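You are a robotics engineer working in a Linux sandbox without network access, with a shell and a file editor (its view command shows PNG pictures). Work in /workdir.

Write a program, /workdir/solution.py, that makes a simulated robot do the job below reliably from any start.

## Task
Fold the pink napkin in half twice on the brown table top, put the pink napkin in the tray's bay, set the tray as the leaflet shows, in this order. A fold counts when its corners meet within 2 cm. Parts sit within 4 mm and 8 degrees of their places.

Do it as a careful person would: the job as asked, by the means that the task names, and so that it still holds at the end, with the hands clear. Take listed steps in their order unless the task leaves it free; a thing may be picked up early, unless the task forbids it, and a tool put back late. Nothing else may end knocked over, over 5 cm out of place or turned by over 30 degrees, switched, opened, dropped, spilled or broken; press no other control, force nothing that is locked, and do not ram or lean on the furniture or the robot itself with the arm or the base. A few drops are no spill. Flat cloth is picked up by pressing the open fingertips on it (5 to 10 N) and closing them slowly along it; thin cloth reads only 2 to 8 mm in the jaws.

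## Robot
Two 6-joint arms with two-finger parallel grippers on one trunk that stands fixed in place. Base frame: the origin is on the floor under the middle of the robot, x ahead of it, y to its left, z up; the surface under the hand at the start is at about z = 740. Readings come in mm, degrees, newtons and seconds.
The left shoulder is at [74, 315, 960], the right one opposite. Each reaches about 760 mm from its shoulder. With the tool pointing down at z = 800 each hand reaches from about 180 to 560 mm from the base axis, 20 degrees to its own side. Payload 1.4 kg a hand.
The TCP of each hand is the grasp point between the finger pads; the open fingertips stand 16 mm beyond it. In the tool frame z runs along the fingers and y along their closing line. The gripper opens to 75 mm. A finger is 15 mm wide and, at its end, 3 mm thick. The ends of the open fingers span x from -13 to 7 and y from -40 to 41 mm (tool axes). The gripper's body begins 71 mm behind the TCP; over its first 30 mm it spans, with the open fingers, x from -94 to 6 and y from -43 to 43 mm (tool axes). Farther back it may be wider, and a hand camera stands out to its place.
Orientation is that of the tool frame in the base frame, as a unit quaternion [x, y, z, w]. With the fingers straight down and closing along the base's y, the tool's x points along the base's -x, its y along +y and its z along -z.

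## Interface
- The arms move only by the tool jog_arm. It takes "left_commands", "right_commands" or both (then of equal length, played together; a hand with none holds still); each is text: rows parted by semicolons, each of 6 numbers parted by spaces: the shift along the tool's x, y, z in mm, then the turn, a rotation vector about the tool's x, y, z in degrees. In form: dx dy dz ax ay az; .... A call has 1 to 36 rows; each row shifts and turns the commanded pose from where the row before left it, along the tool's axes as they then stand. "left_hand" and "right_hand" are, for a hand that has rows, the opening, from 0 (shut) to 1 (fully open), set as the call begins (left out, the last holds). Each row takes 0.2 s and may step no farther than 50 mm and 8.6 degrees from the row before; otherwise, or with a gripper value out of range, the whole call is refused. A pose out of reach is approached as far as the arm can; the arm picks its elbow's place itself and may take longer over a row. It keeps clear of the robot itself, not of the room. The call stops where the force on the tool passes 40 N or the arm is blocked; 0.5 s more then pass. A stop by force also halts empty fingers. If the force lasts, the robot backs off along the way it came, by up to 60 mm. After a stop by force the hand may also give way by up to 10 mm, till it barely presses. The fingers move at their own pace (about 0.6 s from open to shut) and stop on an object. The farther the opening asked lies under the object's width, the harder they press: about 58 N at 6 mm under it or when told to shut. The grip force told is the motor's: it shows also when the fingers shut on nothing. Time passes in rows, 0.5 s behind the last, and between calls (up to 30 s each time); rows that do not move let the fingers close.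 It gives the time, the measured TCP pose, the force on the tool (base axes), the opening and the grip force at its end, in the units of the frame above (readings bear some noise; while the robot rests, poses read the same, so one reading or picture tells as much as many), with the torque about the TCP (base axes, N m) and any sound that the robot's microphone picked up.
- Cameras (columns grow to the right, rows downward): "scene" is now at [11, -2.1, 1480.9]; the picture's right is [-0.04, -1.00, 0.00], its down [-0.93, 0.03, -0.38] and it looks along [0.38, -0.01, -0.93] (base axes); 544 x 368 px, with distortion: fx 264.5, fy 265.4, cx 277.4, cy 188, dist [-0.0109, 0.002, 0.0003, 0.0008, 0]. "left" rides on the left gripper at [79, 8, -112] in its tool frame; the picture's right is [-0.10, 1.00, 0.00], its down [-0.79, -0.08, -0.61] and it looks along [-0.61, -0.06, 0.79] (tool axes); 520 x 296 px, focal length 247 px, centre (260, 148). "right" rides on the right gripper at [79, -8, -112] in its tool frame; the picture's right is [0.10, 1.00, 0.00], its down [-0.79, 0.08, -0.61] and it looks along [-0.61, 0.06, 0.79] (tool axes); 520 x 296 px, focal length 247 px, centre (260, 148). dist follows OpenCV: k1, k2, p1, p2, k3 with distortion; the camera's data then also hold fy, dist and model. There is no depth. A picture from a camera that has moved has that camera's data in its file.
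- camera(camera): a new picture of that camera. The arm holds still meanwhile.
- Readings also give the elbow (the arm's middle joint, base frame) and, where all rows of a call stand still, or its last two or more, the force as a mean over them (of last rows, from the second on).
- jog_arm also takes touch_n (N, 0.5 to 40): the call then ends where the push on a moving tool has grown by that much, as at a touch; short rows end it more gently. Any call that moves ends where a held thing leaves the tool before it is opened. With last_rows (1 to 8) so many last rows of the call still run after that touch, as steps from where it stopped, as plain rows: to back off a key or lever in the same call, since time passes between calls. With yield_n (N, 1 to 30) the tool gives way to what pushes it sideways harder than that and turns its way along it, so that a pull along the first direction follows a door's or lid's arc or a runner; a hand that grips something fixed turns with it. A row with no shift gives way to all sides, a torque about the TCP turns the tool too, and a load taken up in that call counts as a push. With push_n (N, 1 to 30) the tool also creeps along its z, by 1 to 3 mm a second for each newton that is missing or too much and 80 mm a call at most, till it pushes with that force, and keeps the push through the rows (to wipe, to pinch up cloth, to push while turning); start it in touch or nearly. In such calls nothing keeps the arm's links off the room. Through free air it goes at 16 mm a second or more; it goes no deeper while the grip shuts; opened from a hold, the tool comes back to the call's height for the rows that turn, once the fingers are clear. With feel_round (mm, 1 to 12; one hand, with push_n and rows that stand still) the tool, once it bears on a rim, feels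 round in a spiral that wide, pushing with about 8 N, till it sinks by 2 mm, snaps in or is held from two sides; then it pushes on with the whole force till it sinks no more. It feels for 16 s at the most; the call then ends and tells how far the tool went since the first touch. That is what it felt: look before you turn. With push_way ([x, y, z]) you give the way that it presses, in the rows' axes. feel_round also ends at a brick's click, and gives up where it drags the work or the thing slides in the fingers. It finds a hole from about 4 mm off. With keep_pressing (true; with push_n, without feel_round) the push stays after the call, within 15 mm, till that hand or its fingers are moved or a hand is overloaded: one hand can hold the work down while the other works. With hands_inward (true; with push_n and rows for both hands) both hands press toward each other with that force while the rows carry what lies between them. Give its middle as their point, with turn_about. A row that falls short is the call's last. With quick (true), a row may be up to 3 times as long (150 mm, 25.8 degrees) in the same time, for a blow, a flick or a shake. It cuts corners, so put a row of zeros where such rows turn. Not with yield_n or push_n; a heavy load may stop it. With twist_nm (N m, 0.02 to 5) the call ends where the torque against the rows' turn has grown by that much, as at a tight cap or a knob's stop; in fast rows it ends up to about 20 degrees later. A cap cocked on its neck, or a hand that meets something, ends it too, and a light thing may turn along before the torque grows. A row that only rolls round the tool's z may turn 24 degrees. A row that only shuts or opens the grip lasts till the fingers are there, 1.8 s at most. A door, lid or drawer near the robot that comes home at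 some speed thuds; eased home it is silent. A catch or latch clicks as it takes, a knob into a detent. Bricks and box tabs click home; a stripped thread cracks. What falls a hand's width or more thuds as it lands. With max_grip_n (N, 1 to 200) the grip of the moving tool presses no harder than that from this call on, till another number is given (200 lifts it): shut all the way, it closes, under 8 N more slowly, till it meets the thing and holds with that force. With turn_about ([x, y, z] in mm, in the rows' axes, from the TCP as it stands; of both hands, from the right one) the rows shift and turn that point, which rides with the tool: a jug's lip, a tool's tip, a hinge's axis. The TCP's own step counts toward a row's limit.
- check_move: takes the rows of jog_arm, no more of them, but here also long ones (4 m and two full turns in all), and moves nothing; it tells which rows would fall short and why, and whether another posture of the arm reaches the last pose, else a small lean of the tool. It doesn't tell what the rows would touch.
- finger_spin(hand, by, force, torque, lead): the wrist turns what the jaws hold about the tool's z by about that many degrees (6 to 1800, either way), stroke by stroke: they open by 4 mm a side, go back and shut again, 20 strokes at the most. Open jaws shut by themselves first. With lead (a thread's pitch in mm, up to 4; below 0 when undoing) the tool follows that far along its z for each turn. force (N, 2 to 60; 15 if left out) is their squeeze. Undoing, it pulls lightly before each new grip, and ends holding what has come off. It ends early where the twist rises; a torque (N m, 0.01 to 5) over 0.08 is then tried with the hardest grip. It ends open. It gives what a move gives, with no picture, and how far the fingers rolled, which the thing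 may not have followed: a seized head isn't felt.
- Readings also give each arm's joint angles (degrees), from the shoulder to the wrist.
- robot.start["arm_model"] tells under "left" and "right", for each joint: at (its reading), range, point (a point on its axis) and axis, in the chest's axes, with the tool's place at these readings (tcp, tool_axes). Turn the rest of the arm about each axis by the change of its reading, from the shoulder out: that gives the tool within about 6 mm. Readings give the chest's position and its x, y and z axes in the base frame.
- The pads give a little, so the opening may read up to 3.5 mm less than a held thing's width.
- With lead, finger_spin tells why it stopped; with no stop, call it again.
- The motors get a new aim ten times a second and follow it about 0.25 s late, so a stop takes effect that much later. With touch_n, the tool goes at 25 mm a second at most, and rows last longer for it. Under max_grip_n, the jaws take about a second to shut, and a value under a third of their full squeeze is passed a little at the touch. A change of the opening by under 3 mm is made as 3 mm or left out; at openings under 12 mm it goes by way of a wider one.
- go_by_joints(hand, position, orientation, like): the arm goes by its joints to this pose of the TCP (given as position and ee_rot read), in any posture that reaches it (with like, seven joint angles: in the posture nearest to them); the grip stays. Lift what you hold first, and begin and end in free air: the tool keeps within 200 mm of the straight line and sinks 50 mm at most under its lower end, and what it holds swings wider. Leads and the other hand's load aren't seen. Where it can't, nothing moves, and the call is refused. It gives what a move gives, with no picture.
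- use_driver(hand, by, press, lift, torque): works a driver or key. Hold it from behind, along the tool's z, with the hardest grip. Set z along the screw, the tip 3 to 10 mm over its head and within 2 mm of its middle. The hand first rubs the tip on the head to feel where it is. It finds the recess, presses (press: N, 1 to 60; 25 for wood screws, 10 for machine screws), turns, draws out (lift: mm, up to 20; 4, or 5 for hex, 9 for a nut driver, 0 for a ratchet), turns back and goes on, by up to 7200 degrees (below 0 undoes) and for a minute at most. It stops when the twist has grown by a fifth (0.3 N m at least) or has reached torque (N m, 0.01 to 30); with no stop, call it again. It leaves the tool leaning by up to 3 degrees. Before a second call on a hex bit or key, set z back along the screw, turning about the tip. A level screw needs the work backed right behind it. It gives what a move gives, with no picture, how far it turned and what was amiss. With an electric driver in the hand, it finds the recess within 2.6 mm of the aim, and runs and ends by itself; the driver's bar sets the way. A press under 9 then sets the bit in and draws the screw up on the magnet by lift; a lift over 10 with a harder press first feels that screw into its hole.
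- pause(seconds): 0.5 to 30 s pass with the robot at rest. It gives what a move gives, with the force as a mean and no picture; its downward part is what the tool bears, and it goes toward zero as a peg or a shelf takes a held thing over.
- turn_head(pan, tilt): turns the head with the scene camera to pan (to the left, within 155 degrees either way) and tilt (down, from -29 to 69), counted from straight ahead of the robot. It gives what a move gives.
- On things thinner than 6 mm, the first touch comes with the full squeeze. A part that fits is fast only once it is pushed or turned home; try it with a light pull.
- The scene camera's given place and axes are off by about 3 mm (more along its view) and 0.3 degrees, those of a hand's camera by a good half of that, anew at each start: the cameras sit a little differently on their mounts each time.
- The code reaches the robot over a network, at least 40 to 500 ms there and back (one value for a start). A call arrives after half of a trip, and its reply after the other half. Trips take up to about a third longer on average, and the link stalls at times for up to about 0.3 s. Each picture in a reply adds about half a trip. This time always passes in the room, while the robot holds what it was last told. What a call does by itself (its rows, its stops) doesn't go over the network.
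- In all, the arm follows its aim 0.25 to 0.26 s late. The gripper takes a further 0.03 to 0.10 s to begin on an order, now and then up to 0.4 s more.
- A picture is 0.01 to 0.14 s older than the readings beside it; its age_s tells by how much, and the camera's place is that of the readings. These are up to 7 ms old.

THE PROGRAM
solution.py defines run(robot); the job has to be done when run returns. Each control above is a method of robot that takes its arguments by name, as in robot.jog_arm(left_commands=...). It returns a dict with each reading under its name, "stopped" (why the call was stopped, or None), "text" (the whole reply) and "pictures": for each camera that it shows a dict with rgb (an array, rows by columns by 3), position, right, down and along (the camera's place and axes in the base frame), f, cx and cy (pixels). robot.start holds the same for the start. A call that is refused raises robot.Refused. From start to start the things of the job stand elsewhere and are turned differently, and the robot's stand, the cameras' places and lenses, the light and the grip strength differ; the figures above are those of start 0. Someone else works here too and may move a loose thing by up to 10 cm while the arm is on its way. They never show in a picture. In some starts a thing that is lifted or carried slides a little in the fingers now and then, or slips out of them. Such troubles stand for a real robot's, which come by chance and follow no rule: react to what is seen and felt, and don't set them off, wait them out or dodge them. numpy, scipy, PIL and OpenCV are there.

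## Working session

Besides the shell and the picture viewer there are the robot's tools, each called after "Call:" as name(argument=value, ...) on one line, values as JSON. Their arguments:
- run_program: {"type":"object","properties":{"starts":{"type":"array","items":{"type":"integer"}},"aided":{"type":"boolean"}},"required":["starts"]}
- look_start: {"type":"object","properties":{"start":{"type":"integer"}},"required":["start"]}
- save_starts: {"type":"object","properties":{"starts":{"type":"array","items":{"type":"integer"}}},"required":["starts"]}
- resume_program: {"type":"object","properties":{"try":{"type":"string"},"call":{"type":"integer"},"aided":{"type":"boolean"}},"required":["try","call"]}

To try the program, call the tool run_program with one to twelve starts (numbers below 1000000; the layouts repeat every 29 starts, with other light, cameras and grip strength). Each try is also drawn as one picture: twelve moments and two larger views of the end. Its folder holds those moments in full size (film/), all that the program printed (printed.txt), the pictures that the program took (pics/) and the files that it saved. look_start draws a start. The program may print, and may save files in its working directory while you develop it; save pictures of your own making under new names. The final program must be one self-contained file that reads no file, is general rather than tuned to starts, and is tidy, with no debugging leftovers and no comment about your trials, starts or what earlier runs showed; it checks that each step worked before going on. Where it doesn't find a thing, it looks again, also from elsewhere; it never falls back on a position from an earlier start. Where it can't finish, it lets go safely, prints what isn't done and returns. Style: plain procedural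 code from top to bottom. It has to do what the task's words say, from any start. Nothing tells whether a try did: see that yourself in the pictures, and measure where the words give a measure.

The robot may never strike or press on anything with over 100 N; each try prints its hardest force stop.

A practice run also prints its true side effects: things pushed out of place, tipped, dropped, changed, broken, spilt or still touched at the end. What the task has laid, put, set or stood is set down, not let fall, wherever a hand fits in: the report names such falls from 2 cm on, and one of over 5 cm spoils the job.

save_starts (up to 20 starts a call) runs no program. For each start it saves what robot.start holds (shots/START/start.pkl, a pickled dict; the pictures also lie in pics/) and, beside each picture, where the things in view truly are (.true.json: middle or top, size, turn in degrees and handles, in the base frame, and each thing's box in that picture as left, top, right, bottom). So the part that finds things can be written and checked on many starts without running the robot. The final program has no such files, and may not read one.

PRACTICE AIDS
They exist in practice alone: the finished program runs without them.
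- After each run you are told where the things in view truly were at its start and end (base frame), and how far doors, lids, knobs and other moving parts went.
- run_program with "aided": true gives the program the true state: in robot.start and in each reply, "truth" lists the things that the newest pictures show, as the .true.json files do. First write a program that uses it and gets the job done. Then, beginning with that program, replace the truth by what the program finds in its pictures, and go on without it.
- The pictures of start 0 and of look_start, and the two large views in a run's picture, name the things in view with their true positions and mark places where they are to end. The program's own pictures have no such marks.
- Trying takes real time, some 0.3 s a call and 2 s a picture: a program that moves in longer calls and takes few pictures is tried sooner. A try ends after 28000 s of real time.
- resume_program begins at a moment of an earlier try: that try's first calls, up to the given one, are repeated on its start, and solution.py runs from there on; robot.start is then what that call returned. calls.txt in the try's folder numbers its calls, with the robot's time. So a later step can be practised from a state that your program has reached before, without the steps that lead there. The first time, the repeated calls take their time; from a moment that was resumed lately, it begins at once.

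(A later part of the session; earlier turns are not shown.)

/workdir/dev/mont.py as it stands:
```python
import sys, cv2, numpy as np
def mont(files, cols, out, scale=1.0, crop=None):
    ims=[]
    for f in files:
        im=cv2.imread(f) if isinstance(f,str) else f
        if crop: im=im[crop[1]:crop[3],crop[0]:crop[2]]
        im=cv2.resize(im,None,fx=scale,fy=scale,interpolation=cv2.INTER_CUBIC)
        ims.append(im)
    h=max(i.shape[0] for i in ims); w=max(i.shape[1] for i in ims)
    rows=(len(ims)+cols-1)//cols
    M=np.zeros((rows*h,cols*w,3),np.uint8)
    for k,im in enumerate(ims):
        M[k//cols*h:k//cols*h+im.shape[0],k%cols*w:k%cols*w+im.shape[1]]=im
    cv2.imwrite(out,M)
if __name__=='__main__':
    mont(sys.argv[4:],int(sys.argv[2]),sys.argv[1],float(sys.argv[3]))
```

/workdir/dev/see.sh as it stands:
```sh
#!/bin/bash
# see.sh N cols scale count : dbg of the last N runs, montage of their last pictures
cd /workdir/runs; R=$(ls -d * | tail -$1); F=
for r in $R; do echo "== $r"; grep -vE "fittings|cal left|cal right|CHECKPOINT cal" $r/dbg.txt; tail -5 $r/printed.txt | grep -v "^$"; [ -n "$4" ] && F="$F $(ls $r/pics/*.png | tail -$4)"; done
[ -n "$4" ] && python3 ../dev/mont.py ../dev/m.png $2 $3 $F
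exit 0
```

```bash
cd /workdir/dev; ./see.sh 4
```

```text
== 063_start2
#22 t44 survey 292
#30 t74 7 bo 65/46 2 | sl 76/42 5 | va 67/58 2 | bl 77/0 8 | fl 79/70 3 | fl 62/44 5 | ro_ 54/52 3
#47 t104 survey 287
#47 t104 plan left sleeve h42 p30 w75 [307 189] -70 to [ 400 -101] -50 [24 38]
#49 t110 confirm 0.68 [ 3.6 -8.1 -4.7]
#54 t119 gripped 59.3 of 60.6
#58 t127   load 0.75 [ 0.8 -1.6  1.8] tilt [-0.4  1.3]
#58 t127 over spot true-est [-5  5  0] tilt 0
#66 t141 survey 293
#66 t141 plan right sleeve h42 p30 w75 [ 401 -102] 29 to [ 552 -341] 0 [36 15]
#68 t146 confirm 0.76 [-4.7  6.6  0.1]
#71 t154 gripped 59.8 of 60.6
#75 t162   tray right 205 [-4.1 -2.8  6.2]
#75 t162   load 0.75 [-3.7 -0.6  7.1] tilt [-1.1 -0.8]
#76 t165   run up [-0.5 -1.1  1.2]
#77 t167   run up [-0.6 -0.2  1. ]
#78 t167   tray right 219 [-0.1  0.2 -0.1]
#78 t167   load 0.82 [-0.6 -0.3  0.2] tilt [0.2 0.4]
#78 t167 hover [-1.  -0.7  6.3] TRUE [-4 -1  7] tilt 1
#79 t170   run up [-0.5  0.8  0.8]
#80 t172   run up [-0.   0.4  1. ]
#81 t172   tray right 221 [-0.  -0.7 -0.1]
#81 t172   load 0.80 [-0.  -0.1 -0. ] tilt [0.1 0.1]
#81 t172 hover [0.  1.  6.1] TRUE [-3  1  7] tilt 1
#83 t174 down 3.5 TRUE [-1  1 -2] tilt 4
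#84 t177   run up [ 0.6  0.1 -0.1]
#85 t177   tray right 217 [-0.  -0.5  0. ]
#85 t177   load 0.72 [-2.4  0.1 -0.2] tilt [4.2 0.3]
#85 t177 hover [-1.8  0.6  4.6] TRUE [-3  1  6] tilt 5
#86 t180   run up [-1.5 -1.  -0.9]
#87 t182   run up [ 0.1  1.  -0.3]
#88 t184   run up [-1.1  0.2 -0.2]
#89 t187   run up [-0.9 -0.1 -0.4]
#90 t187   tray right 214 [-0.8  0.3  0.3]
#90 t187   load 0.72 [-0.1  0.3  0.2] tilt [ 0.5 -0.5]
#90 t187 hover [-0.2 -0.   4.4] TRUE [-3 -1  6] tilt 1
#92 t189 down 5.4 TRUE [ 0 -1 -4] tilt 2
#94 t191 home 7.2 TRUE [ 1 -1 16] tilt 3
#98 t197 free TRUE [ 0  2 10] tilt 11
#98 t197 CHECKPOINT p1
#101 t201 survey 218
#101 t201 plan left bottle h156 p20 w51 [584 231] -10 to [ 375 -102] -50 [103 113]
#103 t206 confirm 0.52 [-0.3  2.1  0.6]
#106 t214 gripped 26.6 of 27.2
#113 t225   load 0.70 [ 3.1 -1.5 -5. ] tilt [-2.1  1.8]
#113 t225 over spot true-est [-4  1  1] tilt 2
#121 t238 survey 219
#121 t238 plan right bottle h156 p20 w51 [ 375 -101] 29 to [ 552 -341] 0 [98 98]
#123 t242 confirm 0.54 [-2.5 -0.8 -0.6]
#126 t250 gripped 25.2 of 27.2
#128 t256 STOPPED stopped in row 17 (right hand): the held thing left the tool; the commanded pose is now the measured one {}
#128 t256 MISHAP the bottle has slipped out
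#134 t265 survey 152 bo 0.32/0.51
#146 t308 6 va 67/67 2 | bl 74/0 5 | fl 81/67 2 | fl 78/53 7 | ro_ 54/44 3
#147 t308 survey 206
#159 t350 6 va 67/68 2 | bl 74/0 8 | fl 81/66 3 | fl 76/56 7 | ro_ 54/47 2
#159 t350 MISHAP the bottle is not to be seen
#160 t350 survey 204
#172 t391 6 va 67/67 2 | bl 75/0 !!11 | fl 78/69 3 | fl 77/54 6 | ro_ 54/49 3
#173 t391 survey 205
#185 t432 6 va 66/66 2 | bl 74/0 8 | fl 79/69 4 | fl 76/53 7 | ro_ 54/46 3
#185 t432 MISHAP the bottle is not to be seen
#186 t432 survey 204
#198 t472 6 va 66/68 2 | bl 75/0 !!11 | fl 79/70 3 | fl 77/54 7 | ro_ 55/47 3
#199 t472 survey 205
#211 t522 6 va 67/65 3 | bl 74/0 8 | fl 81/66 3 | fl 77/52 7 | ro_ 55/48 3
#211 t522 MISHAP the bottle is not to be seen
#212 t522 survey 204
#224 t578 6 va 67/70 2 | bl 75/0 !!12 | fl 78/67 3 | fl 77/51 7 | ro_ 53/47 3
#225 t578 survey 203
#237 t633 6 va 67/68 2 | bl 74/0 !!12 | fl 77/54 6 | fl 76/69 3 | ro_ 54/48 2
#237 t633 MISHAP the bottle is not to be seen
#237 t633 FAILED bottle
#237 t633 CHECKPOINT p2
#238 t633 survey 204
#250 t689 6 va 66/67 2 | bl 74/0 !!11 | fl 77/70 4 | fl 77/53 7 | ro_ 54/46 2
#250 t689 plan left vase h45 p35 w56 [330 295] 49 to [ 400 -101] -50 [29 41]
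#252 t694 confirm 0.58 [-5.9 -1.2 -3.8]
#255 t701 gripped 31.2 of 32.0
#259 t712   load 0.89 [ 6.3 -6.5 -2.6] tilt [-1.9  2. ]
#259 t712 over spot true-est [-5  1 -2] tilt 0
#267 t726 survey 204
#279 t782 6 va 62/56 1 | bl 74/0 8 | fl 78/66 3 | fl 77/53 6 | ro_ 52/43 2
#279 t782 plan right vase h45 p35 w56 [ 400 -101] 30 to [ 551 -411] 0 [41 15]
#282 t787 confirm 0.71 [-2.1  0.8  1.5]
#285 t794 gripped 29.2 of 32.0
#290 t807   tray right 127 [-4.3 -4.2  7.1]
#290 t807   load 0.48 [-0.3  0.6  1.2] tilt [-0.5 -0.8]
#291 t809   run up [2.4 0.8 1.6]
#292 t812   run up [ 0.2 -0.6  2.1]
#293 t812   tray right 146 [-0.1 -1.3 -0.3]
#293 t812   load 0.53 [-1.6 -0.5  1.6] tilt [0.2 0.1]
#293 t812 hover [-1.3  0.2  9. ] TRUE [-5 -1 11] tilt 1
#294 t814   run up [ 0.2 -0.5  1.5]
#295 t814   tray right 143 [-0.4  0.6 -0.1]
#295 t814   load 0.52 [-0.5  0.5  0.1] tilt [-0.7 -0.2]
#295 t814 hover [ 0.1 -0.6  6.8] TRUE [-4 -2  9] tilt 1
#297 t817 down 7.1 TRUE [-2 -2 -6] tilt 1
#299 t818 home 18.6 TRUE [-2 -1  3] tilt 1
#303 t824 free TRUE [-1 -1  0] tilt 0
#303 t824 CHECKPOINT p3
#306 t828 survey 149
#318 t874 6 bl 75/0 8 | fl 78/68 4 | fl 77/55 7 | ro_ 54/45 2
#318 t874 plan left rose
#318 t874 MISHAP no hand can take the rose
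#319 t874 survey 147
#331 t919 6 bl 75/0 8 | fl 77/67 3 | fl 75/52 7 | ro_ 55/44 3
#332 t919 survey 152
#344 t967 6 bl 74/0 !!12 | fl 79/67 3 | fl 76/53 7 | ro_ 54/50 3
#344 t967 plan left rose
#344 t967 MISHAP no hand can take the rose
#345 t967 survey 151
#357 t1009 6 bl 75/0 8 | fl 81/63 3 | fl 77/51 7 | ro_ 53/45 2
#358 t1009 survey 152
#370 t1057 6 bl 74/0 !!12 | fl 78/66 3 | fl 77/54 7 | ro_ 53/45 3
#370 t1057 plan left rose
#370 t1057 MISHAP no hand can take the rose
#371 t1057 survey 148
#383 t1103 6 bl 74/0 !!12 | fl 78/66 3 | fl 77/52 7 | ro_ 54/48 3
#384 t1103 survey 151
#396 t1149 6 bl 74/0 !!12 | fl 78/67 3 | fl 77/54 7 | ro_ 53/47 3
#396 t1149 plan left rose
#396 t1149 MISHAP no hand can take the rose
#397 t1149 survey 147
#409 t1199 6 bl 73/0 8 | fl 79/67 3 | fl 76/54 7 | ro_ 54/46 3
#410 t1199 survey 152
#422 t1251 6 bl 74/0 !!12 | fl 77/67 3 | fl 77/53 6 | ro_ 54/47 3
#422 t1251 plan left rose
#422 t1251 MISHAP no hand can take the rose
#422 t1251 FAILED rose
#422 t1251 CHECKPOINT p4
#423 t1251 survey 151
#435 t1304 6 bl 74/0 !!11 | fl 77/53 6 | fl 77/70 4 | ro_ 54/47 3
#435 t1304 plan left flute h62 p30 w69 [420 201] -19 to [ 400 -101] -50 [59 58]
#437 t1309 confirm 0.77 [ 1.  -4.1 -3. ]
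#440 t1316 gripped 43.6 of 45.0
#444 t1323   load 0.76 [ 0.3 -1.2  1.8] tilt [0.3 0. ]
#444 t1323 over spot true-est [-2  2 -4] tilt 1
#452 t1338 survey 152
#464 t1389 6 bl 74/0 !!12 | fl 81/64 2 | fl 50/54 1 | ro_ 53/48 3
#464 t1389 plan right flute h62 p30 w69 [ 400 -102] 30 to [ 553 -270] 49 [58 24]
#466 t1394 confirm 0.75 [-4.  -0.5  2.8]
#469 t1401 gripped 43.6 of 45.0
#474 t1410   tray right 30 [-2.3 -5.4  4.8]
#474 t1410   load 0.88 [-1.3 -2.4  1.9] tilt [1.4 0.4]
#475 t1413   run up [ 3.  -0.3  1.9]
#476 t1415   run up [ 0.5  0.3 -0. ]
#477 t1415   tray right 30 [-2.6 -2.1  4.4]
#477 t1415   load 0.91 [-0.3 -1.2  1.4] tilt [-0.2  0.6]
#477 t1415 hover [ 0.2 -0.9  6.3] TRUE [2 1 0] tilt 1
#479 t1418 down -4.6 TRUE [6 2 0] tilt 1
#480 t1420   run up [-0.6  0.2 -0.7]
#481 t1420   tray right 27 [-2.6 -2.7  4.6]
#481 t1420   load 0.83 [-0.4 -0.5 -0. ] tilt [-0.4  0.2]
#481 t1420 hover [-1.  -0.3  4.3] TRUE [ 1  2 -2] tilt 1
#483 t1422 down 0.1 TRUE [ 1  1 -5] tilt 1
#484 t1425   run up [ 1.  -0.4  1.8]
#485 t1427   run up [-0.2 -1.  -0.8]
#486 t1429   run up [-0.5 -0.4 -2. ]
#487 t1429   tray right 16 [-2.6 -2.2  5. ]
#487 t1429   load 0.76 [-0.5 -0.3 -1.8] tilt [-0.1  0.5]
#487 t1429 hover [-1.  -0.8  1.2] TRUE [ 2  1 -3] tilt 1
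#488 t1432   run up [-0.6  0.7  1.1]
#489 t1432   tray right 32 [-2.7 -2.9  4.3]
#489 t1432   load 0.86 [0.3 0.2 1.5] tilt [-0.5 -0.1]
#489 t1432 hover [-0.2  0.9  7.6] TRUE [2 3 2] tilt 1
#491 t1435 down -3.9 TRUE [3 3 0] tilt 1
#492 t1437   run up [-0.8 -0.2 -0. ]
#493 t1437   tray right 33 [-2.7 -2.6  4.1]
#493 t1437   load 0.86 [-1.3 -1.1  0.8] tilt [0.5 0.5]
#493 t1437 hover [-2.  -1.4  5.8] TRUE [3 1 0] tilt 1
#494 t1440   run up [-2.6 -1.5 -3.4]
#495 t1442   run up [ 2.8 -0.1  3.8]
#496 t1445   run up [-0.1  0.7  1.4]
#497 t1445   tray right 31 [-2.2 -2.2  4.5]
#497 t1445   load 0.91 [ 0.3 -0.4  0.6] tilt [-0.1  0.1]
#497 t1445 hover [0.2 0.3 6.9] TRUE [4 2 0] tilt 1
#499 t1448 down -5.1 TRUE [8 4 0] tilt 0
#500 t1450   run up [ 1.   0.3 -0.3]
#501 t1452   run up [-0.3  0.2 -0.9]
#502 t1452   tray right 32 [-2.9 -1.9  4.4]
#502 t1452   load 0.76 [-2.1 -1.9 -2.6] tilt [0.2 1.3]
#502 t1452 hover [-2.4 -1.7  1.4] TRUE [ 2  3 -3] tilt 2
#503 t1455   run up [ 0.3 -0.7  0.3]
#504 t1455   tray right 20 [-2.8 -3.2  3.8]
#504 t1455   load 0.89 [0.4 0.7 2.1] tilt [-0.6  0.3]
#504 t1455 hover [ 0.8 -0.1  7.3] TRUE [4 5 2] tilt 0
#506 t1458 down -4.6 TRUE [7 5 0] tilt 0
#507 t1460   run up [ 0.1 -0.6  0.6]
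#508 t1460   tray right 27 [-2.9 -4.4  4.2]
#508 t1460   load 0.88 [-0.8 -0.9 -0.3] tilt [-0.   0.5]
#508 t1460 hover [-0.7 -1.4  5.3] TRUE [2 3 0] tilt 2
#509 t1463   run up [-0.6  1.   1.2]
#510 t1465   run up [0.5 1.  0.5]
#511 t1467   run up [-0.8  0.7  0.2]
#512 t1469   run up [0.3 0.4 0.1]
#513 t1469   tray right 23 [-2.8 -4.7  4.3]
#513 t1469   load 0.91 [-0.1 -0.6  0.8] tilt [0.1 0.4]
#513 t1469 hover [ 0.2 -0.3  6. ] TRUE [3 5 0] tilt 1
#515 t1472 down -4.5 TRUE [11  8  1] tilt 4
#516 t1474   run up [-0.9  0.  -0.4]
#517 t1477   run up [ 0.3 -0.3  0.6]
#518 t1477   tray right 22 [-2.7 -2.1  2.8]
#518 t1477   load 0.71 [-3.3 -1.1 -1.7] tilt [1.2 0.2]
#518 t1477 hover [-3.  -1.4  3.9] TRUE [3 2 1] tilt 7
#519 t1479   run up [-1.  -0.6 -2.6]
#520 t1482   run up [-0.9 -0.2  1.6]
#521 t1484   run up [ 0.  -0.3  0.1]
#522 t1484   tray right 20 [-2.9 -3.2  4. ]
#522 t1484   load 0.79 [-1.2 -1.1  1.4] tilt [0.7 0.2]
#522 t1484 hover [-1.2 -1.4  6.5] TRUE [4 2 2] tilt 6
#523 t1487   run up [ 0.8 -0.6  0.7]
#524 t1489   run up [0.7 0.1 0.3]
#525 t1489   tray right 25 [-3.4 -1.6  4.1]
#525 t1489   load 0.72 [-1.1 -1.2  1. ] tilt [0.  0.9]
#525 t1489 hover [-0.4 -1.1  6.2] TRUE [5 3 1] tilt 5
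#527 t1492 down 10.6 TRUE [  3   3 -16] tilt 5
#529 t1493 home 14.2 TRUE [3 3 1] tilt 5
#533 t1499 free TRUE [0 0 0] tilt 0
#533 t1499 CHECKPOINT p5
#536 t1504 survey 83
#548 t1547 6 bl 74/0 !!12 | fl 81/69 3 | ro_ 54/48 3
#548 t1547 plan left flute h62 p30 w69 [484 462] 19 to [ 400 -102] -50 [41 58]
#550 t1551 confirm 0.89 [-4.6  2.  -1.1]
#553 t1558 gripped 45.1 of 45.0
#558 t1572   load 0.70 [ 1.8 -1.   1.9] tilt [-0.1  0.4]
#558 t1572 over spot true-est [-5 -1 -4] tilt 1
#566 t1587 survey 88
#578 t1625 6 bl 73/0 !!12 | fl 52/59 1 | ro_ 53/45 2
#578 t1625 plan right flute h62 p30 w69 [ 398 -103] 30 to [ 550 -474] -70 [58 26]
#581 t1630 confirm 0.75 [-3.1 -2.3  2.9]
#585 t1638 gripped 45.4 of 45.0
#589 t1650   tray right 32 [ 0.7 -3.   6.7]
#589 t1650   load 0.77 [-1.5  0.8  2.9] tilt [ 0.2 -0.6]
#590 t1652   run up [0.1 0.7 2. ]
#591 t1652   tray right 14 [ 0.7 -9.7  2.1]
#591 t1652   load 0.94 [-0.2  1.1  1.3] tilt [-0.1 -0.7]
#591 t1652 hover [-0.1  1.8  8.3] TRUE [ 0  3 -1] tilt 2
#592 t1655   run up [1.2 0.2 3.7]
#593 t1657   run up [ 3.7 -6.7  1.1]
#594 t1660   run up [0.8 2.4 2.2]
#595 t1662   run up [0.4 1.2 2.1]
#596 t1664   run up [ 2.3 -2.1  1.2]
#597 t1666   run up [ 2.4 -2.3  1.1]
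#598 t1666   tray right 18 [ 0.3 -7.1  2.7]
#598 t1666   load 0.27 [3.5 1.  1.3] tilt [-3.8  0.9]
#598 t1666 hover [ 2.4 -2.3  6.1] TRUE [ 0  3 -2] tilt 14
#599 t1669   run up [ 1.8 -0.5  1.2]
#600 t1671   run up [ 2.6 -2.8  0.8]
#601 t1673   run up [-2.  -1.3  1.5]
#602 t1676   run up [-3.6 -2.5  0.7]
#603 t1678   run up [-6.8  4.4  1.4]
#604 t1680   run up [-1.4 -0.8  0.3]
#605 t1680   tray right 13 [ 1.  -6.1  2.2]
#605 t1680   load 0.25 [ 1.8  1.2 -0.4] tilt [-1.7  1.1]
#605 t1680 hover [-1.4 -0.8  5.3] TRUE [-4  8  0] tilt 31
#607 t1683 down 0.7 TRUE [ 1  1 -4] tilt 42
#608 t1685   run up [-2.7 -3.4 -3.9]
#609 t1688   run up [-2.6  0.9 -1.3]
#610 t1690   run up [-0.1  2.2 -0.5]
#611 t1692   run up [ 1.3  1.8 -0.5]
#612 t1694   run up [ 2.  -0.7 -1.4]
#613 t1696   run up [-1.3 -0.8 -2.4]
#614 t1696   tray right 13 [ 1.4 -7.6  1.8]
#614 t1696   load 0.34 [-0.5  2.5 -0.6] tilt [0.5 1.3]
#614 t1696 hover [-1.8  1.7  2. ] TRUE [-4  8 -1] tilt 37
#615 t1699   run up [-5.2  3.6 -3.6]
#616 t1702   run up [-2.7  2.2 -1.2]
#617 t1704   run up [ 5.3 -0.6  0.2]
#618 t1706   run up [ 0.3 -1.3 -4. ]
#619 t1709   run up [-4.   2.4 -2. ]
#620 t1711   run up [ 7.8 -1.1  4.1]
#621 t1711   tray right 17 [ 1.1 -6.8  2.9]
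#621 t1711   load 0.23 [-0.8  1.5 -0.6] tilt [0.7 1. ]
#621 t1711 hover [ 7.8 -1.1  9.1] TRUE [5 7 6] tilt 40
#622 t1714   run up [-5.3  2.4 -4.5]
#623 t1716   run up [ 6.4 -0.2  5.8]
#624 t1718   run up [-5.3  1.2 -5.7]
#625 t1721   run up [0.6 1.1 3.9]
#626 t1723   run up [ 0.  -1.  -0.1]
#627 t1726   run up [ 0.2  0.2 -0.1]
#628 t1726   tray right 13 [ 0.8 -3.1  6.3]
#628 t1726   load 0.23 [-1.9  1.1 -0.8] tilt [1.4 0.1]
#628 t1726 hover [0.2 0.2 4.9] TRUE [-2  8  2] tilt 42
#630 t1728 down 3.9 TRUE [-3  5 -5] tilt 46
#631 t1731   run up [ 0.1 -1.3  0.1]
#632 t1733   run up [-3.4  1.6 -1.9]
#633 t1736   run up [ 2.7 -2.6  0.9]
#634 t1738   run up [-3.6  0.3 -6.7]
#635 t1740   run up [ 2.4 -0.6  3.6]
#636 t1743   run up [-1.9  2.1  1.2]
#637 t1743   tray right 13 [ 1.5 -5.7  4.1]
#637 t1743   load 0.17 [ 2.9  2.6 -0.7] tilt [-0.2 -1. ]
#637 t1743 hover [-1.9  2.1  6.2] TRUE [-4 10  4] tilt 47
#638 t1746   run up [ 2.7 -1.5  2.6]
#639 t1748   run up [-4.9  2.  -8.1]
#640 t1751   run up [10.3 -2.3  7.8]
#641 t1753   run up [-5.6  2.9 -6.7]
#642 t1756   run up [ 7.2 -2.1  8. ]
#643 t1758   run up [-4.8  1.9 -7. ]
#644 t1758   tray right 13 [ 0.6 -2.8  7.1]
#644 t1758   load 0.20 [ 2.   2.4 -0.7] tilt [-0.9 -1.4]
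#644 t1758 hover [-4.8  1.9 -2. ] TRUE [-7 10 -5] tilt 47
#645 t1761   run up [ 2.3 -0.4  4.9]
#646 t1763   run up [-2.5  0.9 -3.2]
#647 t1766   run up [ 0.7 -0.9  1.4]
#648 t1768   run up [ 0.6 -0.4  1.5]
#649 t1768   tray right 10 [ 1.3 -7.3  2.7]
#649 t1768   load 0.12 [ 2.   3.1 -1.2] tilt [-0.9 -0.9]
#649 t1768 hover [ 0.6 -0.4  6.5] TRUE [-2  8  4] tilt 47
#651 t1770 down 4.4 TRUE [-6  8 -6] tilt 47
#652 t1773   run up [-1.9  1.4 -0.1]
#653 t1775   run up [ 1.6 -2.1  2.6]
#654 t1777   run up [-3.4  0.8 -4. ]
#655 t1780   run up [ 3.  -1.6  3.2]
#656 t1782   run up [-1.9  0.3 -2.6]
#657 t1785   run up [-1.7  1.9  1.7]
#658 t1785   tray right 13 [ 1.3 -7.   3.6]
#658 t1785   load 0.17 [-2.   0.1 -0.8] tilt [1.7 0. ]
#658 t1785 hover [-1.7  1.9  6.7] TRUE [-3 10  5] tilt 48
#659 t1788   run up [-1.2  0.9  0.6]
#660 t1790   run up [ 1.4 -1.7 -0.2]
#661 t1792   run up [-1.1  0.8 -0.3]
#662 t1795   run up [ 0.9 -2.  -2.2]
#663 t1797   run up [ 1.9 -0.1  2.5]
#664 t1800   run up [ 0.7 -0.9 -0.1]
#665 t1800   tray right 12 [ 0.9 -7.8  3.1]
#665 t1800   load 0.18 [ 3.7  3.  -0.8] tilt [-1.3 -0.5]
#665 t1800 hover [ 0.7 -0.9  4.9] TRUE [-2  8  2] tilt 47
#667 t1802 down 3.6 TRUE [-1  5 -6] tilt 46
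#668 t1805   run up [-0.7  1.  -1.3]
#669 t1807   run up [ 0.3 -0.6 -0.7]
#670 t1807   tray right 12 [  1.1 -10.3   1.2]
#670 t1807   load 0.22 [-2.2  0.7 -0.5] tilt [1.7 0.2]
#670 t1807 hover [ 0.3 -0.6  4.3] TRUE [-3  9  2] tilt 47
#672 t1809 down 4.6 TRUE [-3  6 -7] tilt 48
#674 t1810 home 9.5 TRUE [-2  2 10] tilt 53
#678 t1816 free TRUE [  1 -10 -17] tilt 87
#678 t1816 CHECKPOINT p6
< truncated lines 341-765 >
... 0.53 [ 2.9  4.1 -1. ]
#442 t870 gripped 43.1 of 45.0
#446 t881   tray right 62 [-3.5 -5.7  1.5]
#446 t881   load 0.91 [-2.3 -0.7  2. ] tilt [-0.6 -0.2]
#447 t884   run up [0.4 0.8 2.6]
#448 t886   run up [ 1.8 -0.7  4. ]
#449 t888   run up [-0.7  1.5 -2.4]
#450 t890   run up [-2.4 -1.4 -5.6]
#451 t893   run up [3.6 0.4 8.3]
#452 t895   run up [-2.6  0.1 -3.5]
#453 t895   tray right 77 [-1.3  2.5  0.3]
#453 t895   load 0.92 [0.3 0.9 0.3] tilt [-0.6 -0.3]
#453 t895 hover [-1.1 -1.5  1.5] TRUE [-3  0  2] tilt 1
#454 t898   run up [2.6 0.2 6.8]
#455 t900   run up [-2.6  0.1 -5.6]
#456 t903   run up [ 1.5 -1.   2.7]
#457 t905   run up [ 0.4 -0.3  0.7]
#458 t905   tray right 53 [-0.5  0.6  1.3]
#458 t905   load 0.95 [-0.  -0.3  0.3] tilt [-0.6  0.7]
#458 t905 hover [ 0.9 -1.2  4.7] TRUE [-1  1  5] tilt 0
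#459 t908   run up [1.9 0.7 2.2]
#460 t910   run up [ 0.5 -1.  -6.6]
#461 t912   run up [-1.3  0.7  0.2]
#462 t915   run up [ 1.1 -0.2  4.8]
#463 t917   run up [-1.   0.6 -3.1]
#464 t919   run up [ 0.4 -0.5  2.9]
#465 t919   tray right 51 [-4.8  3.7  4.2]
#465 t919   load 0.97 [ 0.1  0.1 -0. ] tilt [-0.9  0.1]
#465 t919 hover [ 5.2 -4.1  3.7] TRUE [-2  2  9] tilt 1
#467 t922 down 6.0 TRUE [-3  2  0] tilt 1
#469 t924 home 7.4 TRUE [-1  1 19] tilt 2
#473 t930 free TRUE [ 12 -16   7] tilt 24
#473 t930 CHECKPOINT p5
#476 t937 survey 72
#476 t937 plan left flute h62 p50 w69 [744 350] 0 to [446 -58] -40 [41 60]
#478 t942 confirm 0.79 [1.1 3.3 3.5]
#485 t954 gripped 45.0 of 45.0
#490 t965   load 0.65 [ 4.9 -1.8  3.2] tilt [-1.   0.3]
#490 t965 over spot true-est [-10   5  -7] tilt 1
#498 t980 survey 73
#498 t980 plan right flute h95 p30 w69 [449 -59] 30 to [ 608 -430] 10 [94 14]
#502 t987 confirm 0.61 [-2.5  2.5 -3.7]
#506 t996 gripped 43.2 of 45.0
#514 t1011   tray right 20 [ 1.3 -1.5  0.7]
#514 t1011   load 0.83 [ 2.6 -1.6  0.4] tilt [ 0.4 -1. ]
#515 t1014   run up [-0.4  2.2  1.4]
#516 t1016   run up [ 1.6 -0.6  4.9]
#517 t1018   run up [ 0.8  0.9 -6. ]
#518 t1021   run up [-1.  -1.1  3.6]
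#519 t1023   run up [0.7 1.3 1.6]
#520 t1025   run up [-2.3 -0.9 -6.3]
#521 t1025   tray right 21 [-0.3 -3.3  0. ]
#521 t1025   load 0.83 [ 0.3 -0.3 -0.3] tilt [ 0.2 -0.5]
#521 t1025 hover [-2.  -1.2 -1.6] TRUE [-1  1 -2] tilt 1
#522 t1029   run up [2.8 0.3 9.5]
#523 t1031   run up [ 1.4 -0.1 -5.8]
#524 t1033   run up [-1.7 -1.1  0.5]
#525 t1036   run up [0.2 1.  1.3]
#526 t1038   run up [-0.5 -1.1  0.5]
#527 t1040   run up [-0.6  1.2 -0.2]
#528 t1040   tray right 19 [ 1.  -1.3  0.2]
#528 t1040   load 0.79 [ 0.   0.3 -0. ] tilt [-0.  -0.6]
#528 t1040 hover [-0.5  1.5  4.8] TRUE [0 1 4] tilt 1
#529 t1043   run up [2.3 1.  6.7]
#530 t1045   run up [-1.9 -1.2 -8.2]
#531 t1048   run up [ 0.3 -0.1  3. ]
#532 t1050   run up [-1.5  1.4 -5.7]
#533 t1052   run up [ 0.5 -1.6  5. ]
#534 t1055   run up [0.8 0.5 0.1]
#535 t1055   tray right 18 [ 0.7 -1.8  0.1]
#535 t1055   load 0.85 [ 0.4 -0.8  0.2] tilt [-0.3 -0.2]
#535 t1055 hover [ 1.3 -0.3  5.3] TRUE [1 0 5] tilt 1
#537 t1058 down 6.1 TRUE [ 1  0 -7] tilt 1
#539 t1060 home 19.6 TRUE [0 0 0] tilt 1
#543 t1066 free TRUE [0 0 0] tilt 1
#543 t1066 CHECKPOINT p6
Trying again: the flute does not go in.
== 063_start7
#22 t44 survey 295
#30 t73 7 bo 60/42 6 | sl 73/44 2 | va 74/79 7 | bl 71/0 !!11 | fl 84/51 !!9 | fl 81/43 8 | ro_ 52/55 7
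#47 t109 survey 296
#47 t109 plan left sleeve h42 p30 w75 [345 380] -70 to [400  49] -40 [21 38]
#50 t117 confirm 0.77 [-4.6 -2.5 -3.4]
#53 t124 gripped 59.3 of 60.6
#57 t139   load 0.68 [-0.1  2.3  4.3] tilt [ 0.1 -0.2]
#57 t139 over spot true-est [-2 -4 -5] tilt 2
#65 t153 survey 297
#65 t153 plan right sleeve h42 p30 w75 [407  46] 50 to [ 555 -188] 9 [38 15]
#67 t159 confirm 0.75 [-2.8  2.2 -1.8]
#74 t170 gripped 59.6 of 60.6
#78 t179   tray right 197 [-5.6 -5.2  2.9]
#78 t179   load 0.79 [-0.9 -1.7  3.5] tilt [ 0.1 -0.9]
#79 t182   run up [-2.3  1.1 -1.4]
#80 t184   run up [ 2.3 -0.6  0.9]
#81 t187   run up [1.4 2.2 1.4]
#82 t189   run up [ 0.5 -0.7 -1.4]
#83 t189   tray right 201 [-0.8  0.3 -1.4]
#83 t189   load 0.80 [-0.4 -0.  -0.2] tilt [ 0.2 -0.2]
#83 t189 hover [ 0.8 -1.   4.8] TRUE [-3 -2  7] tilt 0
#84 t192   run up [-1.2 -2.8 -4.8]
#85 t194   run up [-2.2 -0.1  0.9]
#86 t197   run up [1.7 0.6 1.7]
#87 t199   run up [2.1 0.  1.2]
#88 t202   run up [-1.2  0.2  2.8]
#89 t204   run up [-0.4 -1.2 -1.3]
#90 t204   tray right 192 [-0.1  0.5  0.3]
#90 t204   load 0.81 [-0.2 -0.   0.4] tilt [0.2 0. ]
#90 t204 hover [-0.5 -1.8  3.8] TRUE [-4 -3  6] tilt 0
#91 t207   run up [ 0.8  1.4 -0.8]
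#92 t210   run up [0.7 1.2 0.5]
#93 t212   run up [ 0.9 -1.4  0.4]
#94 t214   run up [-0.1  1.1  1.2]
#95 t216   run up [-1.7 -0.4 -0.4]
#96 t219   run up [ 0.4 -0.5  0.6]
#97 t219   tray right 202 [0.  0.3 0.1]
#97 t219   load 0.84 [-0.2  0.1 -0.1] tilt [0.4 0.4]
#97 t219 hover [ 0.2 -0.7  5.4] TRUE [-3 -2  7] tilt 0
#99 t221 down 6.1 TRUE [-1  0 -4] tilt 0
#101 t223 home 20.7 TRUE [-1  0  1] tilt 0
#105 t229 free TRUE [0 0 0] tilt 0
#105 t229 CHECKPOINT p1
#108 t234 survey 224
#108 t234 plan left bottle h156 p20 w51 [492 334] 0 to [400  50] -40 [ 77 122]
#111 t239 confirm 0.55 [-1.8  2.2  1. ]
#115 t247 gripped 25.3 of 27.2
#121 t256   load 0.62 [ 4.7 -0.5 -1.7] tilt [-2.4  1.8]
#121 t256 over spot true-est [-5 -4  0] tilt 1
#129 t270 survey 224
#129 t270 plan right bottle h156 p20 w51 [398  56] 49 to [ 555 -188] 9 [131  98]
#131 t275 confirm 0.61 [-3.5 -3.2  0.1]
#135 t284 gripped 25.3 of 27.2
#139 t292   tray right 212 [-4.9 -2.5  3.3]
#147 t303   tray left 19 [-1.1 -0.1  0.9]
#147 t303   load 0.67 [ 5.8 -2.9 -3.3] tilt [-1.6  0.2]
#148 t306   run up [ 0.6 -2.2 -1.6]
#149 t308   run up [0.1 0.5 1.3]
#151 t308   tray left 26 [-5.2 -0.5  0.1]
#151 t308   load 0.66 [ 1.5  0.3 -0.2] tilt [-0.7  0.2]
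#151 t308 hover [1.6 0.8 6.1] TRUE [-4  0 12] tilt 2
#152 t312   run up [ 1.9 -0.2  3.6]
#153 t314   run up [0.3 1.1 0.2]
#154 t316   run up [ 2.  -0.5  0.5]
#155 t318   run up [-2.   1.2 -2.3]
#156 t321   run up [ 1.  -0.4  0.7]
#157 t323   run up [ 0.7  0.1 -0.2]
#159 t323   tray left 209 [8.1 2.5 8.6]
#159 t323   load 0.69 [-7.3  0.6  5.5] tilt [ 1.2 -0. ]
#159 t323 hover [-6.6  0.6 10.3] TRUE [-4  1 11] tilt 2
#160 t326   run up [-2.2  1.3 -0.6]
#161 t329   run up [ 1.2  0.6 -0.2]
#162 t331   run up [-0.7  1.8 -0.9]
#163 t333   run up [ 0.4 -1.1  0.1]
#164 t336   run up [-2.  -0.8 -0.8]
#165 t338   run up [2.4 0.  0.7]
#167 t338   tray left 21 [-5.3  0.3  0.8]
#167 t338   load 0.81 [-0.4 -1.   0.3] tilt [-0.3 -0.3]
#167 t338 hover [ 2.  -1.   6.1] TRUE [2 1 7] tilt 1
#169 t341 down 11.4 TRUE [  0   0 -10] tilt 1
#171 t343 home 41.5 TRUE [0 0 0] tilt 1
#175 t349 free TRUE [0 0 0] tilt 0
#175 t349 CHECKPOINT p2
#180 t360 survey 222
#180 t360 plan left vase h45 p35 w56 [567 314] -20 to [400  49] -40 [35 41]
#182 t364 confirm 0.82 [-6.2  1.1  1.3]
#186 t373 gripped 29.2 of 32.0
#190 t382   load 0.81 [-1.1  2.8  3.1] tilt [ 0.6 -0.5]
#190 t382 over spot true-est [-1 -7 -7] tilt 1
#198 t395 survey 224
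#198 t395 plan right vase h45 p35 w56 [408  46] 39 to [ 555 -259] 79 [45 16]
#200 t400 confirm 0.82 [-3.4 -2.9 -2.6]
#203 t408 gripped 30.6 of 32.0
#208 t420   tray right 64 [-0.4 -2.2  0.4]
#208 t420   load 0.47 [ 1.3 -1.2  2. ] tilt [-0.6  0.3]
#209 t423   run up [-2.5 -0.2 -2.5]
#210 t425   run up [-0.6  0.5  2.1]
#211 t425   tray right 58 [ 0.3 -1.2 -0.3]
#211 t425   load 0.54 [-0.4 -0.8  0.3] tilt [ 0.7 -0. ]
#211 t425 hover [-1.3  1.   7.7] TRUE [0 1 6] tilt 1
#212 t428   run up [-1.6  0.4 -0.4]
#213 t430   run up [0.5 1.4 0.2]
#214 t433   run up [1.3 0.4 0.9]
#215 t435   run up [-0.7  1.  -0.7]
#216 t438   run up [-0.9  0.5  0.8]
#217 t440   run up [-0.7  0.4  0.7]
#218 t440   tray right 62 [ 0.2 -1.  -0.1]
#218 t440   load 0.65 [0.4 0.2 0.4] tilt [ 0.4 -0.7]
#218 t440 hover [-0.5  1.6  6.2] TRUE [0 2 4] tilt 1
#219 t443   run up [-1.6  1.1 -0.2]
#220 t445   run up [-0.2 -0.4  0.2]
#221 t445   tray right 62 [ 0.2 -0.8  0. ]
#221 t445   load 0.60 [ 0.  -0.7 -0.1] tilt [ 0.5 -0.4]
#221 t445 hover [-0.4 -0.4  5. ] TRUE [1 0 3] tilt 1
#223 t448 down 10.1 TRUE [  1   0 -12] tilt 1
#225 t449 home 17.8 TRUE [0 0 0] tilt 1
#229 t455 free TRUE [-1  0  0] tilt 0
#229 t455 CHECKPOINT p3
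#232 t461 survey 156
#232 t461 plan left rose h63 p83 w29 [611 493] -237 to [396  51] -59 [12 15]
#238 t471 confirm 0.85 [-1.9  6.5  0.4]
#245 t483 gripped 4.4 of 5.4
#247 t486 MISHAP the left hand finds no way
#253 t500 SHORT ["left hand out of reach, approached as far as the arm can: row 1 (row 1: the arm would meet the robot's body; short by 4.0 mm and 1.0 degrees)"]
#255 t501   load 0.75 [-0.5  1.9 -0.2] tilt [-3.2  2. ]
#255 t501 over spot true-est [ 1 -7 -8] tilt 4
#258 t509 SHORT ["left hand out of reach, approached as far as the arm can: row 9 (row 9: the arm can't take that pose from this posture; short by 8.0 mm and 0.0 degrees)"]
#261 t511 MISHAP the rose has not stayed where it was put
#263 t514 SHORT ["left hand out of reach, approached as far as the arm can: row 1 (row 1: the arm would meet the robot's body; short by 11.0 mm and 1.0 degrees)"]
#268 t523 survey 156
#276 t542 7 bl 72/0 !!11 | fl 83/49 !!9 | fl 81/49 !!9 | ro_ 42/82 3
#277 t542 survey 157
#277 t542 plan right rose
#277 t542 plan left rose h63 p83 w29 [447  51] 18 to [396  51] -59 [16 15]
#281 t550 confirm 0.73 [4.5 0.8 0.2]
#288 t562 gripped 4.6 of 5.4
#292 t570   load 0.68 [1.4 0.9 0.5] tilt [ 30.1 -59. ]
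#292 t570 over spot true-est [-6  1 -3] tilt 84
#300 t585 survey 157
#300 t585 plan right rose h109 p55 w55 [420  12] -58 to [ 549 -260] 9 [14 18]
#303 t592 confirm 0.66 [-10.5   8.6   0. ]
#306 t600 gripped 30.4 of 31.0
#309 t609   vase right nan [ 0. -0.  0.]
#315 t618   vase left 0.27 [ 4.9 -2.5  2.3]
#315 t618   load 0.81 [ 0.2 -0.  -0.1] tilt [ 0.3 -1.3]
#316 t622   run up [ 0.5 -0.6  0.1]
#318 t622   vase left 0.24 [2.7 0.7 0.7]
#318 t622   load 0.87 [-0.4  0.3  0.7] tilt [ 0.2 -0.1]
#318 t622 hover [ 0.1 -0.3  5.8] TRUE [-2  1 10] tilt 1
#320 t625 down 8.5 TRUE [-1  1 -5] tilt 1
#322 t629 home 73.7 TRUE [ 2  1 10] tilt 1
#326 t634 free TRUE [-1 -1 10] tilt 3
#326 t634 CHECKPOINT p4
#331 t645 survey 156
#331 t645 plan left flute h62 p30 w69 [360 300] 0 to [400  50] -40 [33 58]
#333 t650 confirm 0.86 [ 0.3  3.3 -0.3]
#337 t659 gripped 45.5 of 45.0
#340 t664   load 0.75 [ 0.2 -0.4  2.7] tilt [0.1 0.5]
#340 t664 over spot true-est [ 2 -5 -8] tilt 2
#348 t678 survey 155
#348 t678 plan right flute h95 p20 w69 [408  46] 50 to [ 556 -118] 69 [96 11]
#350 t685 confirm 0.72 [-1.4 -6.1 -0.8]
#353 t692 gripped 42.3 of 45.0
#357 t700   tray right 11 [-0.7 -1.5  0.1]
#357 t700   load 0.93 [ 2.1  1.1 -0. ] tilt [-0.3 -0.5]
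#358 t703   run up [-1.3 -0.5  0.2]
#359 t705   run up [-2.5 -1.4  0.2]
#360 t707   run up [-1.1 -0.9 -0.1]
#361 t710   run up [0.  0.1 0.4]
#362 t710   tray right 11 [-0.1 -0.7 -0.1]
#362 t710   load 0.92 [ 0.6 -0.4 -0.1] tilt [0.6 0.1]
#362 t710 hover [ 0.6 -0.3  5.4] TRUE [2 4 0] tilt 2
#364 t712 down -4.2 TRUE [4 5 0] tilt 0
#365 t715   run up [ 0.7 -0.5 -0. ]
#366 t715   tray right 13 [-0.4 -0.5 -0. ]
#366 t715   load 0.90 [-0.6 -0.   0.5] tilt [0.5 0.2]
#366 t715 hover [ 0.1 -0.6  5.5] TRUE [1 4 0] tilt 1
#368 t718 down -2.9 TRUE [1 4 0] tilt 1
#369 t720   run up [1.8 0.3 0.6]
#370 t722   run up [-1.2 -2.5 -6. ]
#371 t725   run up [-0.5  1.1  0.9]
#372 t728   run up [-0.3  0.3  1.4]
#373 t728   tray right 9 [-0.7  0.7  0.1]
#373 t728   load 0.94 [-0.1  0.5 -0. ] tilt [1.  0.1]
#373 t728 hover [-0.4  0.8  6.3] TRUE [1 4 0] tilt 2
#375 t730 down -4.7 TRUE [1 4 0] tilt 1
#376 t732   run up [1.8 1.8 5.8]
#377 t735   run up [1.2 0.7 0.3]
#378 t737   run up [-0.1 -0.3  0.5]
#379 t737   tray right 15 [-0.4 -0.4  0.2]
#379 t737   load 0.94 [ 0.1 -0.2  0.1] tilt [0.4 0.3]
#379 t737 hover [-0.1 -0.4  5.6] TRUE [2 4 0] tilt 1
#381 t740 down -4.6 TRUE [2 4 0] tilt 1
#382 t742   run up [-1.1 -2.7 -3.7]
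#383 t744   run up [-0.4  0.9  1. ]
#384 t747   run up [-1.2  1.6  1. ]
#385 t749   run up [-0.   1.   0.9]
#386 t752   run up [-0.8  0.3  0.9]
#387 t752   tray right 11 [-0.1 -0.3  0. ]
#387 t752   load 0.96 [ 0.2  0.3 -0.3] tilt [0.8 0.2]
#387 t752 hover [-0.7  0.6  5.6] TRUE [1 6 0] tilt 2
#389 t754 down -4.5 TRUE [0 6 0] tilt 1
#390 t757   run up [0.1 1.1 0.5]
#391 t759   run up [-0.4  0.9  0.2]
#392 t762   run up [ 1.  -0.7  0.6]
#393 t764   run up [1.1 2.2 0.4]
#394 t766   run up [ 2.  -0.6  0.2]
#395 t769   run up [-1.6 -0.4 -0. ]
#396 t769   tray right 10 [-0.2 -1.6 -0.2]
#396 t769   load 0.89 [0.2 0.4 0.1] tilt [ 0.4 -0.3]
#396 t769 hover [-1.4 -0.   5. ] TRUE [-2  5  0] tilt 1
#397 t772   run up [-2.8 -0.2 -0.1]
#398 t774   run up [ 1.6 -1.7  0.5]
#399 t776   run up [0.9 0.1 0.2]
#400 t776   tray right 10 [-0.6 -0.2  0.1]
#400 t776   load 0.96 [-0.3  0.2  0.3] tilt [0.7 0.3]
#400 t776 hover [0.5 0.3 5.5] TRUE [1 4 0] tilt 2
#402 t779 down -4.6 TRUE [1 5 0] tilt 1
#403 t782   run up [3.9 1.6 0.2]
#404 t784   run up [-1.1  0.3  0.6]
#405 t786   run up [-0.8 -0.6  0.6]
#406 t788   run up [0.6 1.4 0.3]
#407 t791   run up [ 1.2  0.3 -0. ]
#408 t793   run up [-0.8 -2.5 -3.4]
#409 t793   tray right 10 [ 0.  -1.5 -0.2]
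#409 t793   load 0.94 [ 0.1 -0.   0.1] tilt [0.5 0.1]
#409 t793 hover [-0.8 -2.5  1.7] TRUE [ 0  2 -4] tilt 1
#410 t796   run up [-0.9 -0.1 -4. ]
#411 t798   run up [ 0.6  0.3 -1.1]
#412 t798   tray right 11 [-0.4  0.6  0.1]
#412 t798   load 0.92 [ 0.2 -0.1 -0.4] tilt [0.5 0.4]
#412 t798 hover [0.8 0.2 3.4] TRUE [ 2  3 -3] tilt 2
#414 t800 down 12.7 TRUE [  1   2 -18] tilt 2
#416 t802 home 15.0 TRUE [1 2 0] tilt 2
#420 t808 free TRUE [1 1 0] tilt 1
#420 t808 CHECKPOINT p5
#423 t815 survey 90
#423 t815 plan left flute h62 p30 w69 [341 577] 39 to [400  48] -40 [48 58]
#426 t820 confirm 0.59 [-4.7 -3.8  2.5]
#430 t828 gripped 44.2 of 45.0
#434 t838   load 0.68 [2.  2.  2.9] tilt [-1.  -0.9]
#434 t838 over spot true-est [ 1 -6 -8] tilt 1
#442 t852 survey 90
#442 t852 plan right flute h62 p30 w69 [403  48] 50 to [ 555 -323] 70 [64 15]
#444 t858 confirm 0.74 [-1.6 -8.8 -2.4]
#448 t867 gripped 45.8 of 45.0
#452 t878   tray right 44 [-1.6 -2.6  1.1]
#452 t878   load 0.89 [1.3 0.6 1.5] tilt [-0.7 -0.2]
#453 t881   run up [-1.9  0.4 -1.9]
#454 t884   run up [ 0.6 -2.1 -1.8]
#455 t886   run up [-0.6  1.7 -1.6]
#456 t888   run up [0.8 0.5 0.5]
#457 t891   run up [0.2 1.4 0.6]
#458 t893   run up [-1.5 -1.5 -0.1]
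#459 t893   tray right 55 [-1.1 -4.6  0.8]
#459 t893   load 0.92 [0.1 0.2 0. ] tilt [0.9 0.2]
#459 t893 hover [-0.3  3.3  4.2] TRUE [1 4 2] tilt 1
#460 t896   run up [-0.9  0.6 -0.2]
#461 t899   run up [ 1.  -0.9 -0.7]
#462 t901   run up [ 0.9  1.3 -0.2]
#463 t904   run up [ 0.1 -1.4 -0.5]
#464 t906   run up [-0.3 -0.1  0.2]
#465 t906   tray right 45 [-0.1  2.4  0.1]
#465 t906   load 0.85 [0.  0.1 0. ] tilt [ 0.5 -0. ]
#465 t906 hover [-0.3 -0.   5.2] TRUE [ 1 -2  3] tilt 1
#467 t909 down 9.3 TRUE [  1  -1 -12] tilt 1
#469 t910 home 17.7 TRUE [0 0 0] tilt 1
#473 t916 free TRUE [0 0 0] tilt 0
#473 t916 CHECKPOINT p6
Trying again: the left hand finds no way.
Trying again: the rose has not stayed where it was put.
```

```bash
cd /workdir/runs; for r in 063_start20 063_start21; do echo == $r; grep -E "plan right|STOPPED|MISHAP|down|home|free|FAILED|EXC|SHORT" $r/dbg.txt | cut -c1-150 | awk '!s[substr($0,index($0,$3))]++' | head -44; done
```

```text
== 063_start20
#72 t160 plan right sleeve h42 p30 w75 [403  -9] 39 to [ 554 -245] 9 [37 15]
#93 t207 down 5.4 TRUE [-1  1 -4] tilt 1
#95 t209 home 11.3 TRUE [ 1  1 11] tilt 9
#99 t215 free TRUE [3 1 8] tilt 14
#124 t261 plan right bottle h156 p20 w51 [403  -7] 39 to [ 554 -246] 9 [124  98]
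#152 t312 down 6.5 TRUE [-33  -5 -21] tilt 15
#154 t315 home 31.1 TRUE [-35  -5  -2] tilt 23
#158 t321 free TRUE [-34  -2  -2] tilt 24
#179 t366 plan right vase h45 p35 w56 [406 -15] 40 to [ 554 -317] 80 [44 16]
#197 t403 down 2.6 TRUE [ 0 -9  1] tilt 3
#201 t409 down 3.7 TRUE [ 1 -7  0] tilt 0
#210 t425 down 2.9 TRUE [ 2 -6  0] tilt 0
#214 t430 down 3.1 TRUE [ 2 -6  0] tilt 1
#218 t436 down 3.6 TRUE [ 0 -3 -1] tilt 4
#219 t439 STOPPED stopped in row 10 (right hand): the held thing left the tool; the commanded pose is now the measured one {}
#219 t439 MISHAP the vase has slipped out
#250 t528 MISHAP the vase is not to be seen
#328 t806 FAILED vase
#369 t929 plan right rose h109 p55 w55 [418 -47] -60 to [ 550 -317] 20 [14 22]
#379 t954 EXC File "solution.py", line 1557, in find_mouth vase = next(thing for thing in WORLD.things if thing.kind == 'vase') StopIteration
== 063_start21
#67 t151 plan right sleeve h42 p30 w75 [448 -59] 29 to [ 608 -295] 0 [32 15]
#83 t183 down 5.6 TRUE [ 0 -1 -4] tilt 1
#85 t185 home 5.9 TRUE [ 1 -1 16] tilt 1
#89 t191 free TRUE [-2  2 10] tilt 16
#113 t239 plan right bottle h156 p30 w51 [450 -58] 29 to [ 608 -296] 0 [124  99]
#156 t316 down 13.7 TRUE [  0   0 -15] tilt 2
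#158 t318 home 39.1 TRUE [ 2 -1  1] tilt 1
#162 t324 free TRUE [-1  1  0] tilt 0
#189 t380 plan right vase h45 p45 w56 [446 -57] 30 to [ 608 -367] 60 [42 15]
#211 t424 down 5.6 TRUE [2 2 0] tilt 2
#213 t426 home 6.4 TRUE [ 3  2 19] tilt 2
#217 t432 free TRUE [  1 -23  -6] tilt 82
#239 t478 plan right rose h109 p55 w55 [ 448 -102] -60 to [ 603 -368] 10 [14 18]
#262 t522 down 8.9 TRUE [-1 -1 -7] tilt 1
#264 t526 home 65.4 TRUE [13  3 16] tilt 3
#268 t532 free TRUE [-194   -5  -46] tilt 91
#294 t585 plan right flute h62 p40 w69 [449 -57] 30 to [ 608 -225] -59 [59 16]
#324 t644 down 3.3 TRUE [-4  1  0] tilt 1
#332 t659 down 3.6 TRUE [-1  3  0] tilt 1
#347 t688 down 3.1 TRUE [-5  1  0] tilt 2
#352 t696 down 3.4 TRUE [-3  1  0] tilt 2
#369 t730 down 3.1 TRUE [-5  5  0] tilt 2
#381 t751 down 3.5 TRUE [-2  1 -1] tilt 2
#400 t788 down 1.3 TRUE [-1 -1 -1] tilt 3
#408 t802 down 4.3 TRUE [ 3  0 -1] tilt 4
#415 t814 down 3.3 TRUE [-6  0  0] tilt 3
#415 t814 MISHAP the flute does not go in
#436 t855 plan right flute h62 p40 w69 [450 -55] 30 to [ 608 -226] -59 [58 16]
#467 t922 down 6.0 TRUE [-3  2  0] tilt 1
#469 t924 home 7.4 TRUE [-1  1 19] tilt 2
#473 t930 free TRUE [ 12 -16   7] tilt 24
#498 t980 plan right flute h95 p30 w69 [449 -59] 30 to [ 608 -430] 10 [94 14]
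#537 t1058 down 6.1 TRUE [ 1  0 -7] tilt 1
#539 t1060 home 19.6 TRUE [0 0 0] tilt 1
#543 t1066 free TRUE [0 0 0] tilt 1
```

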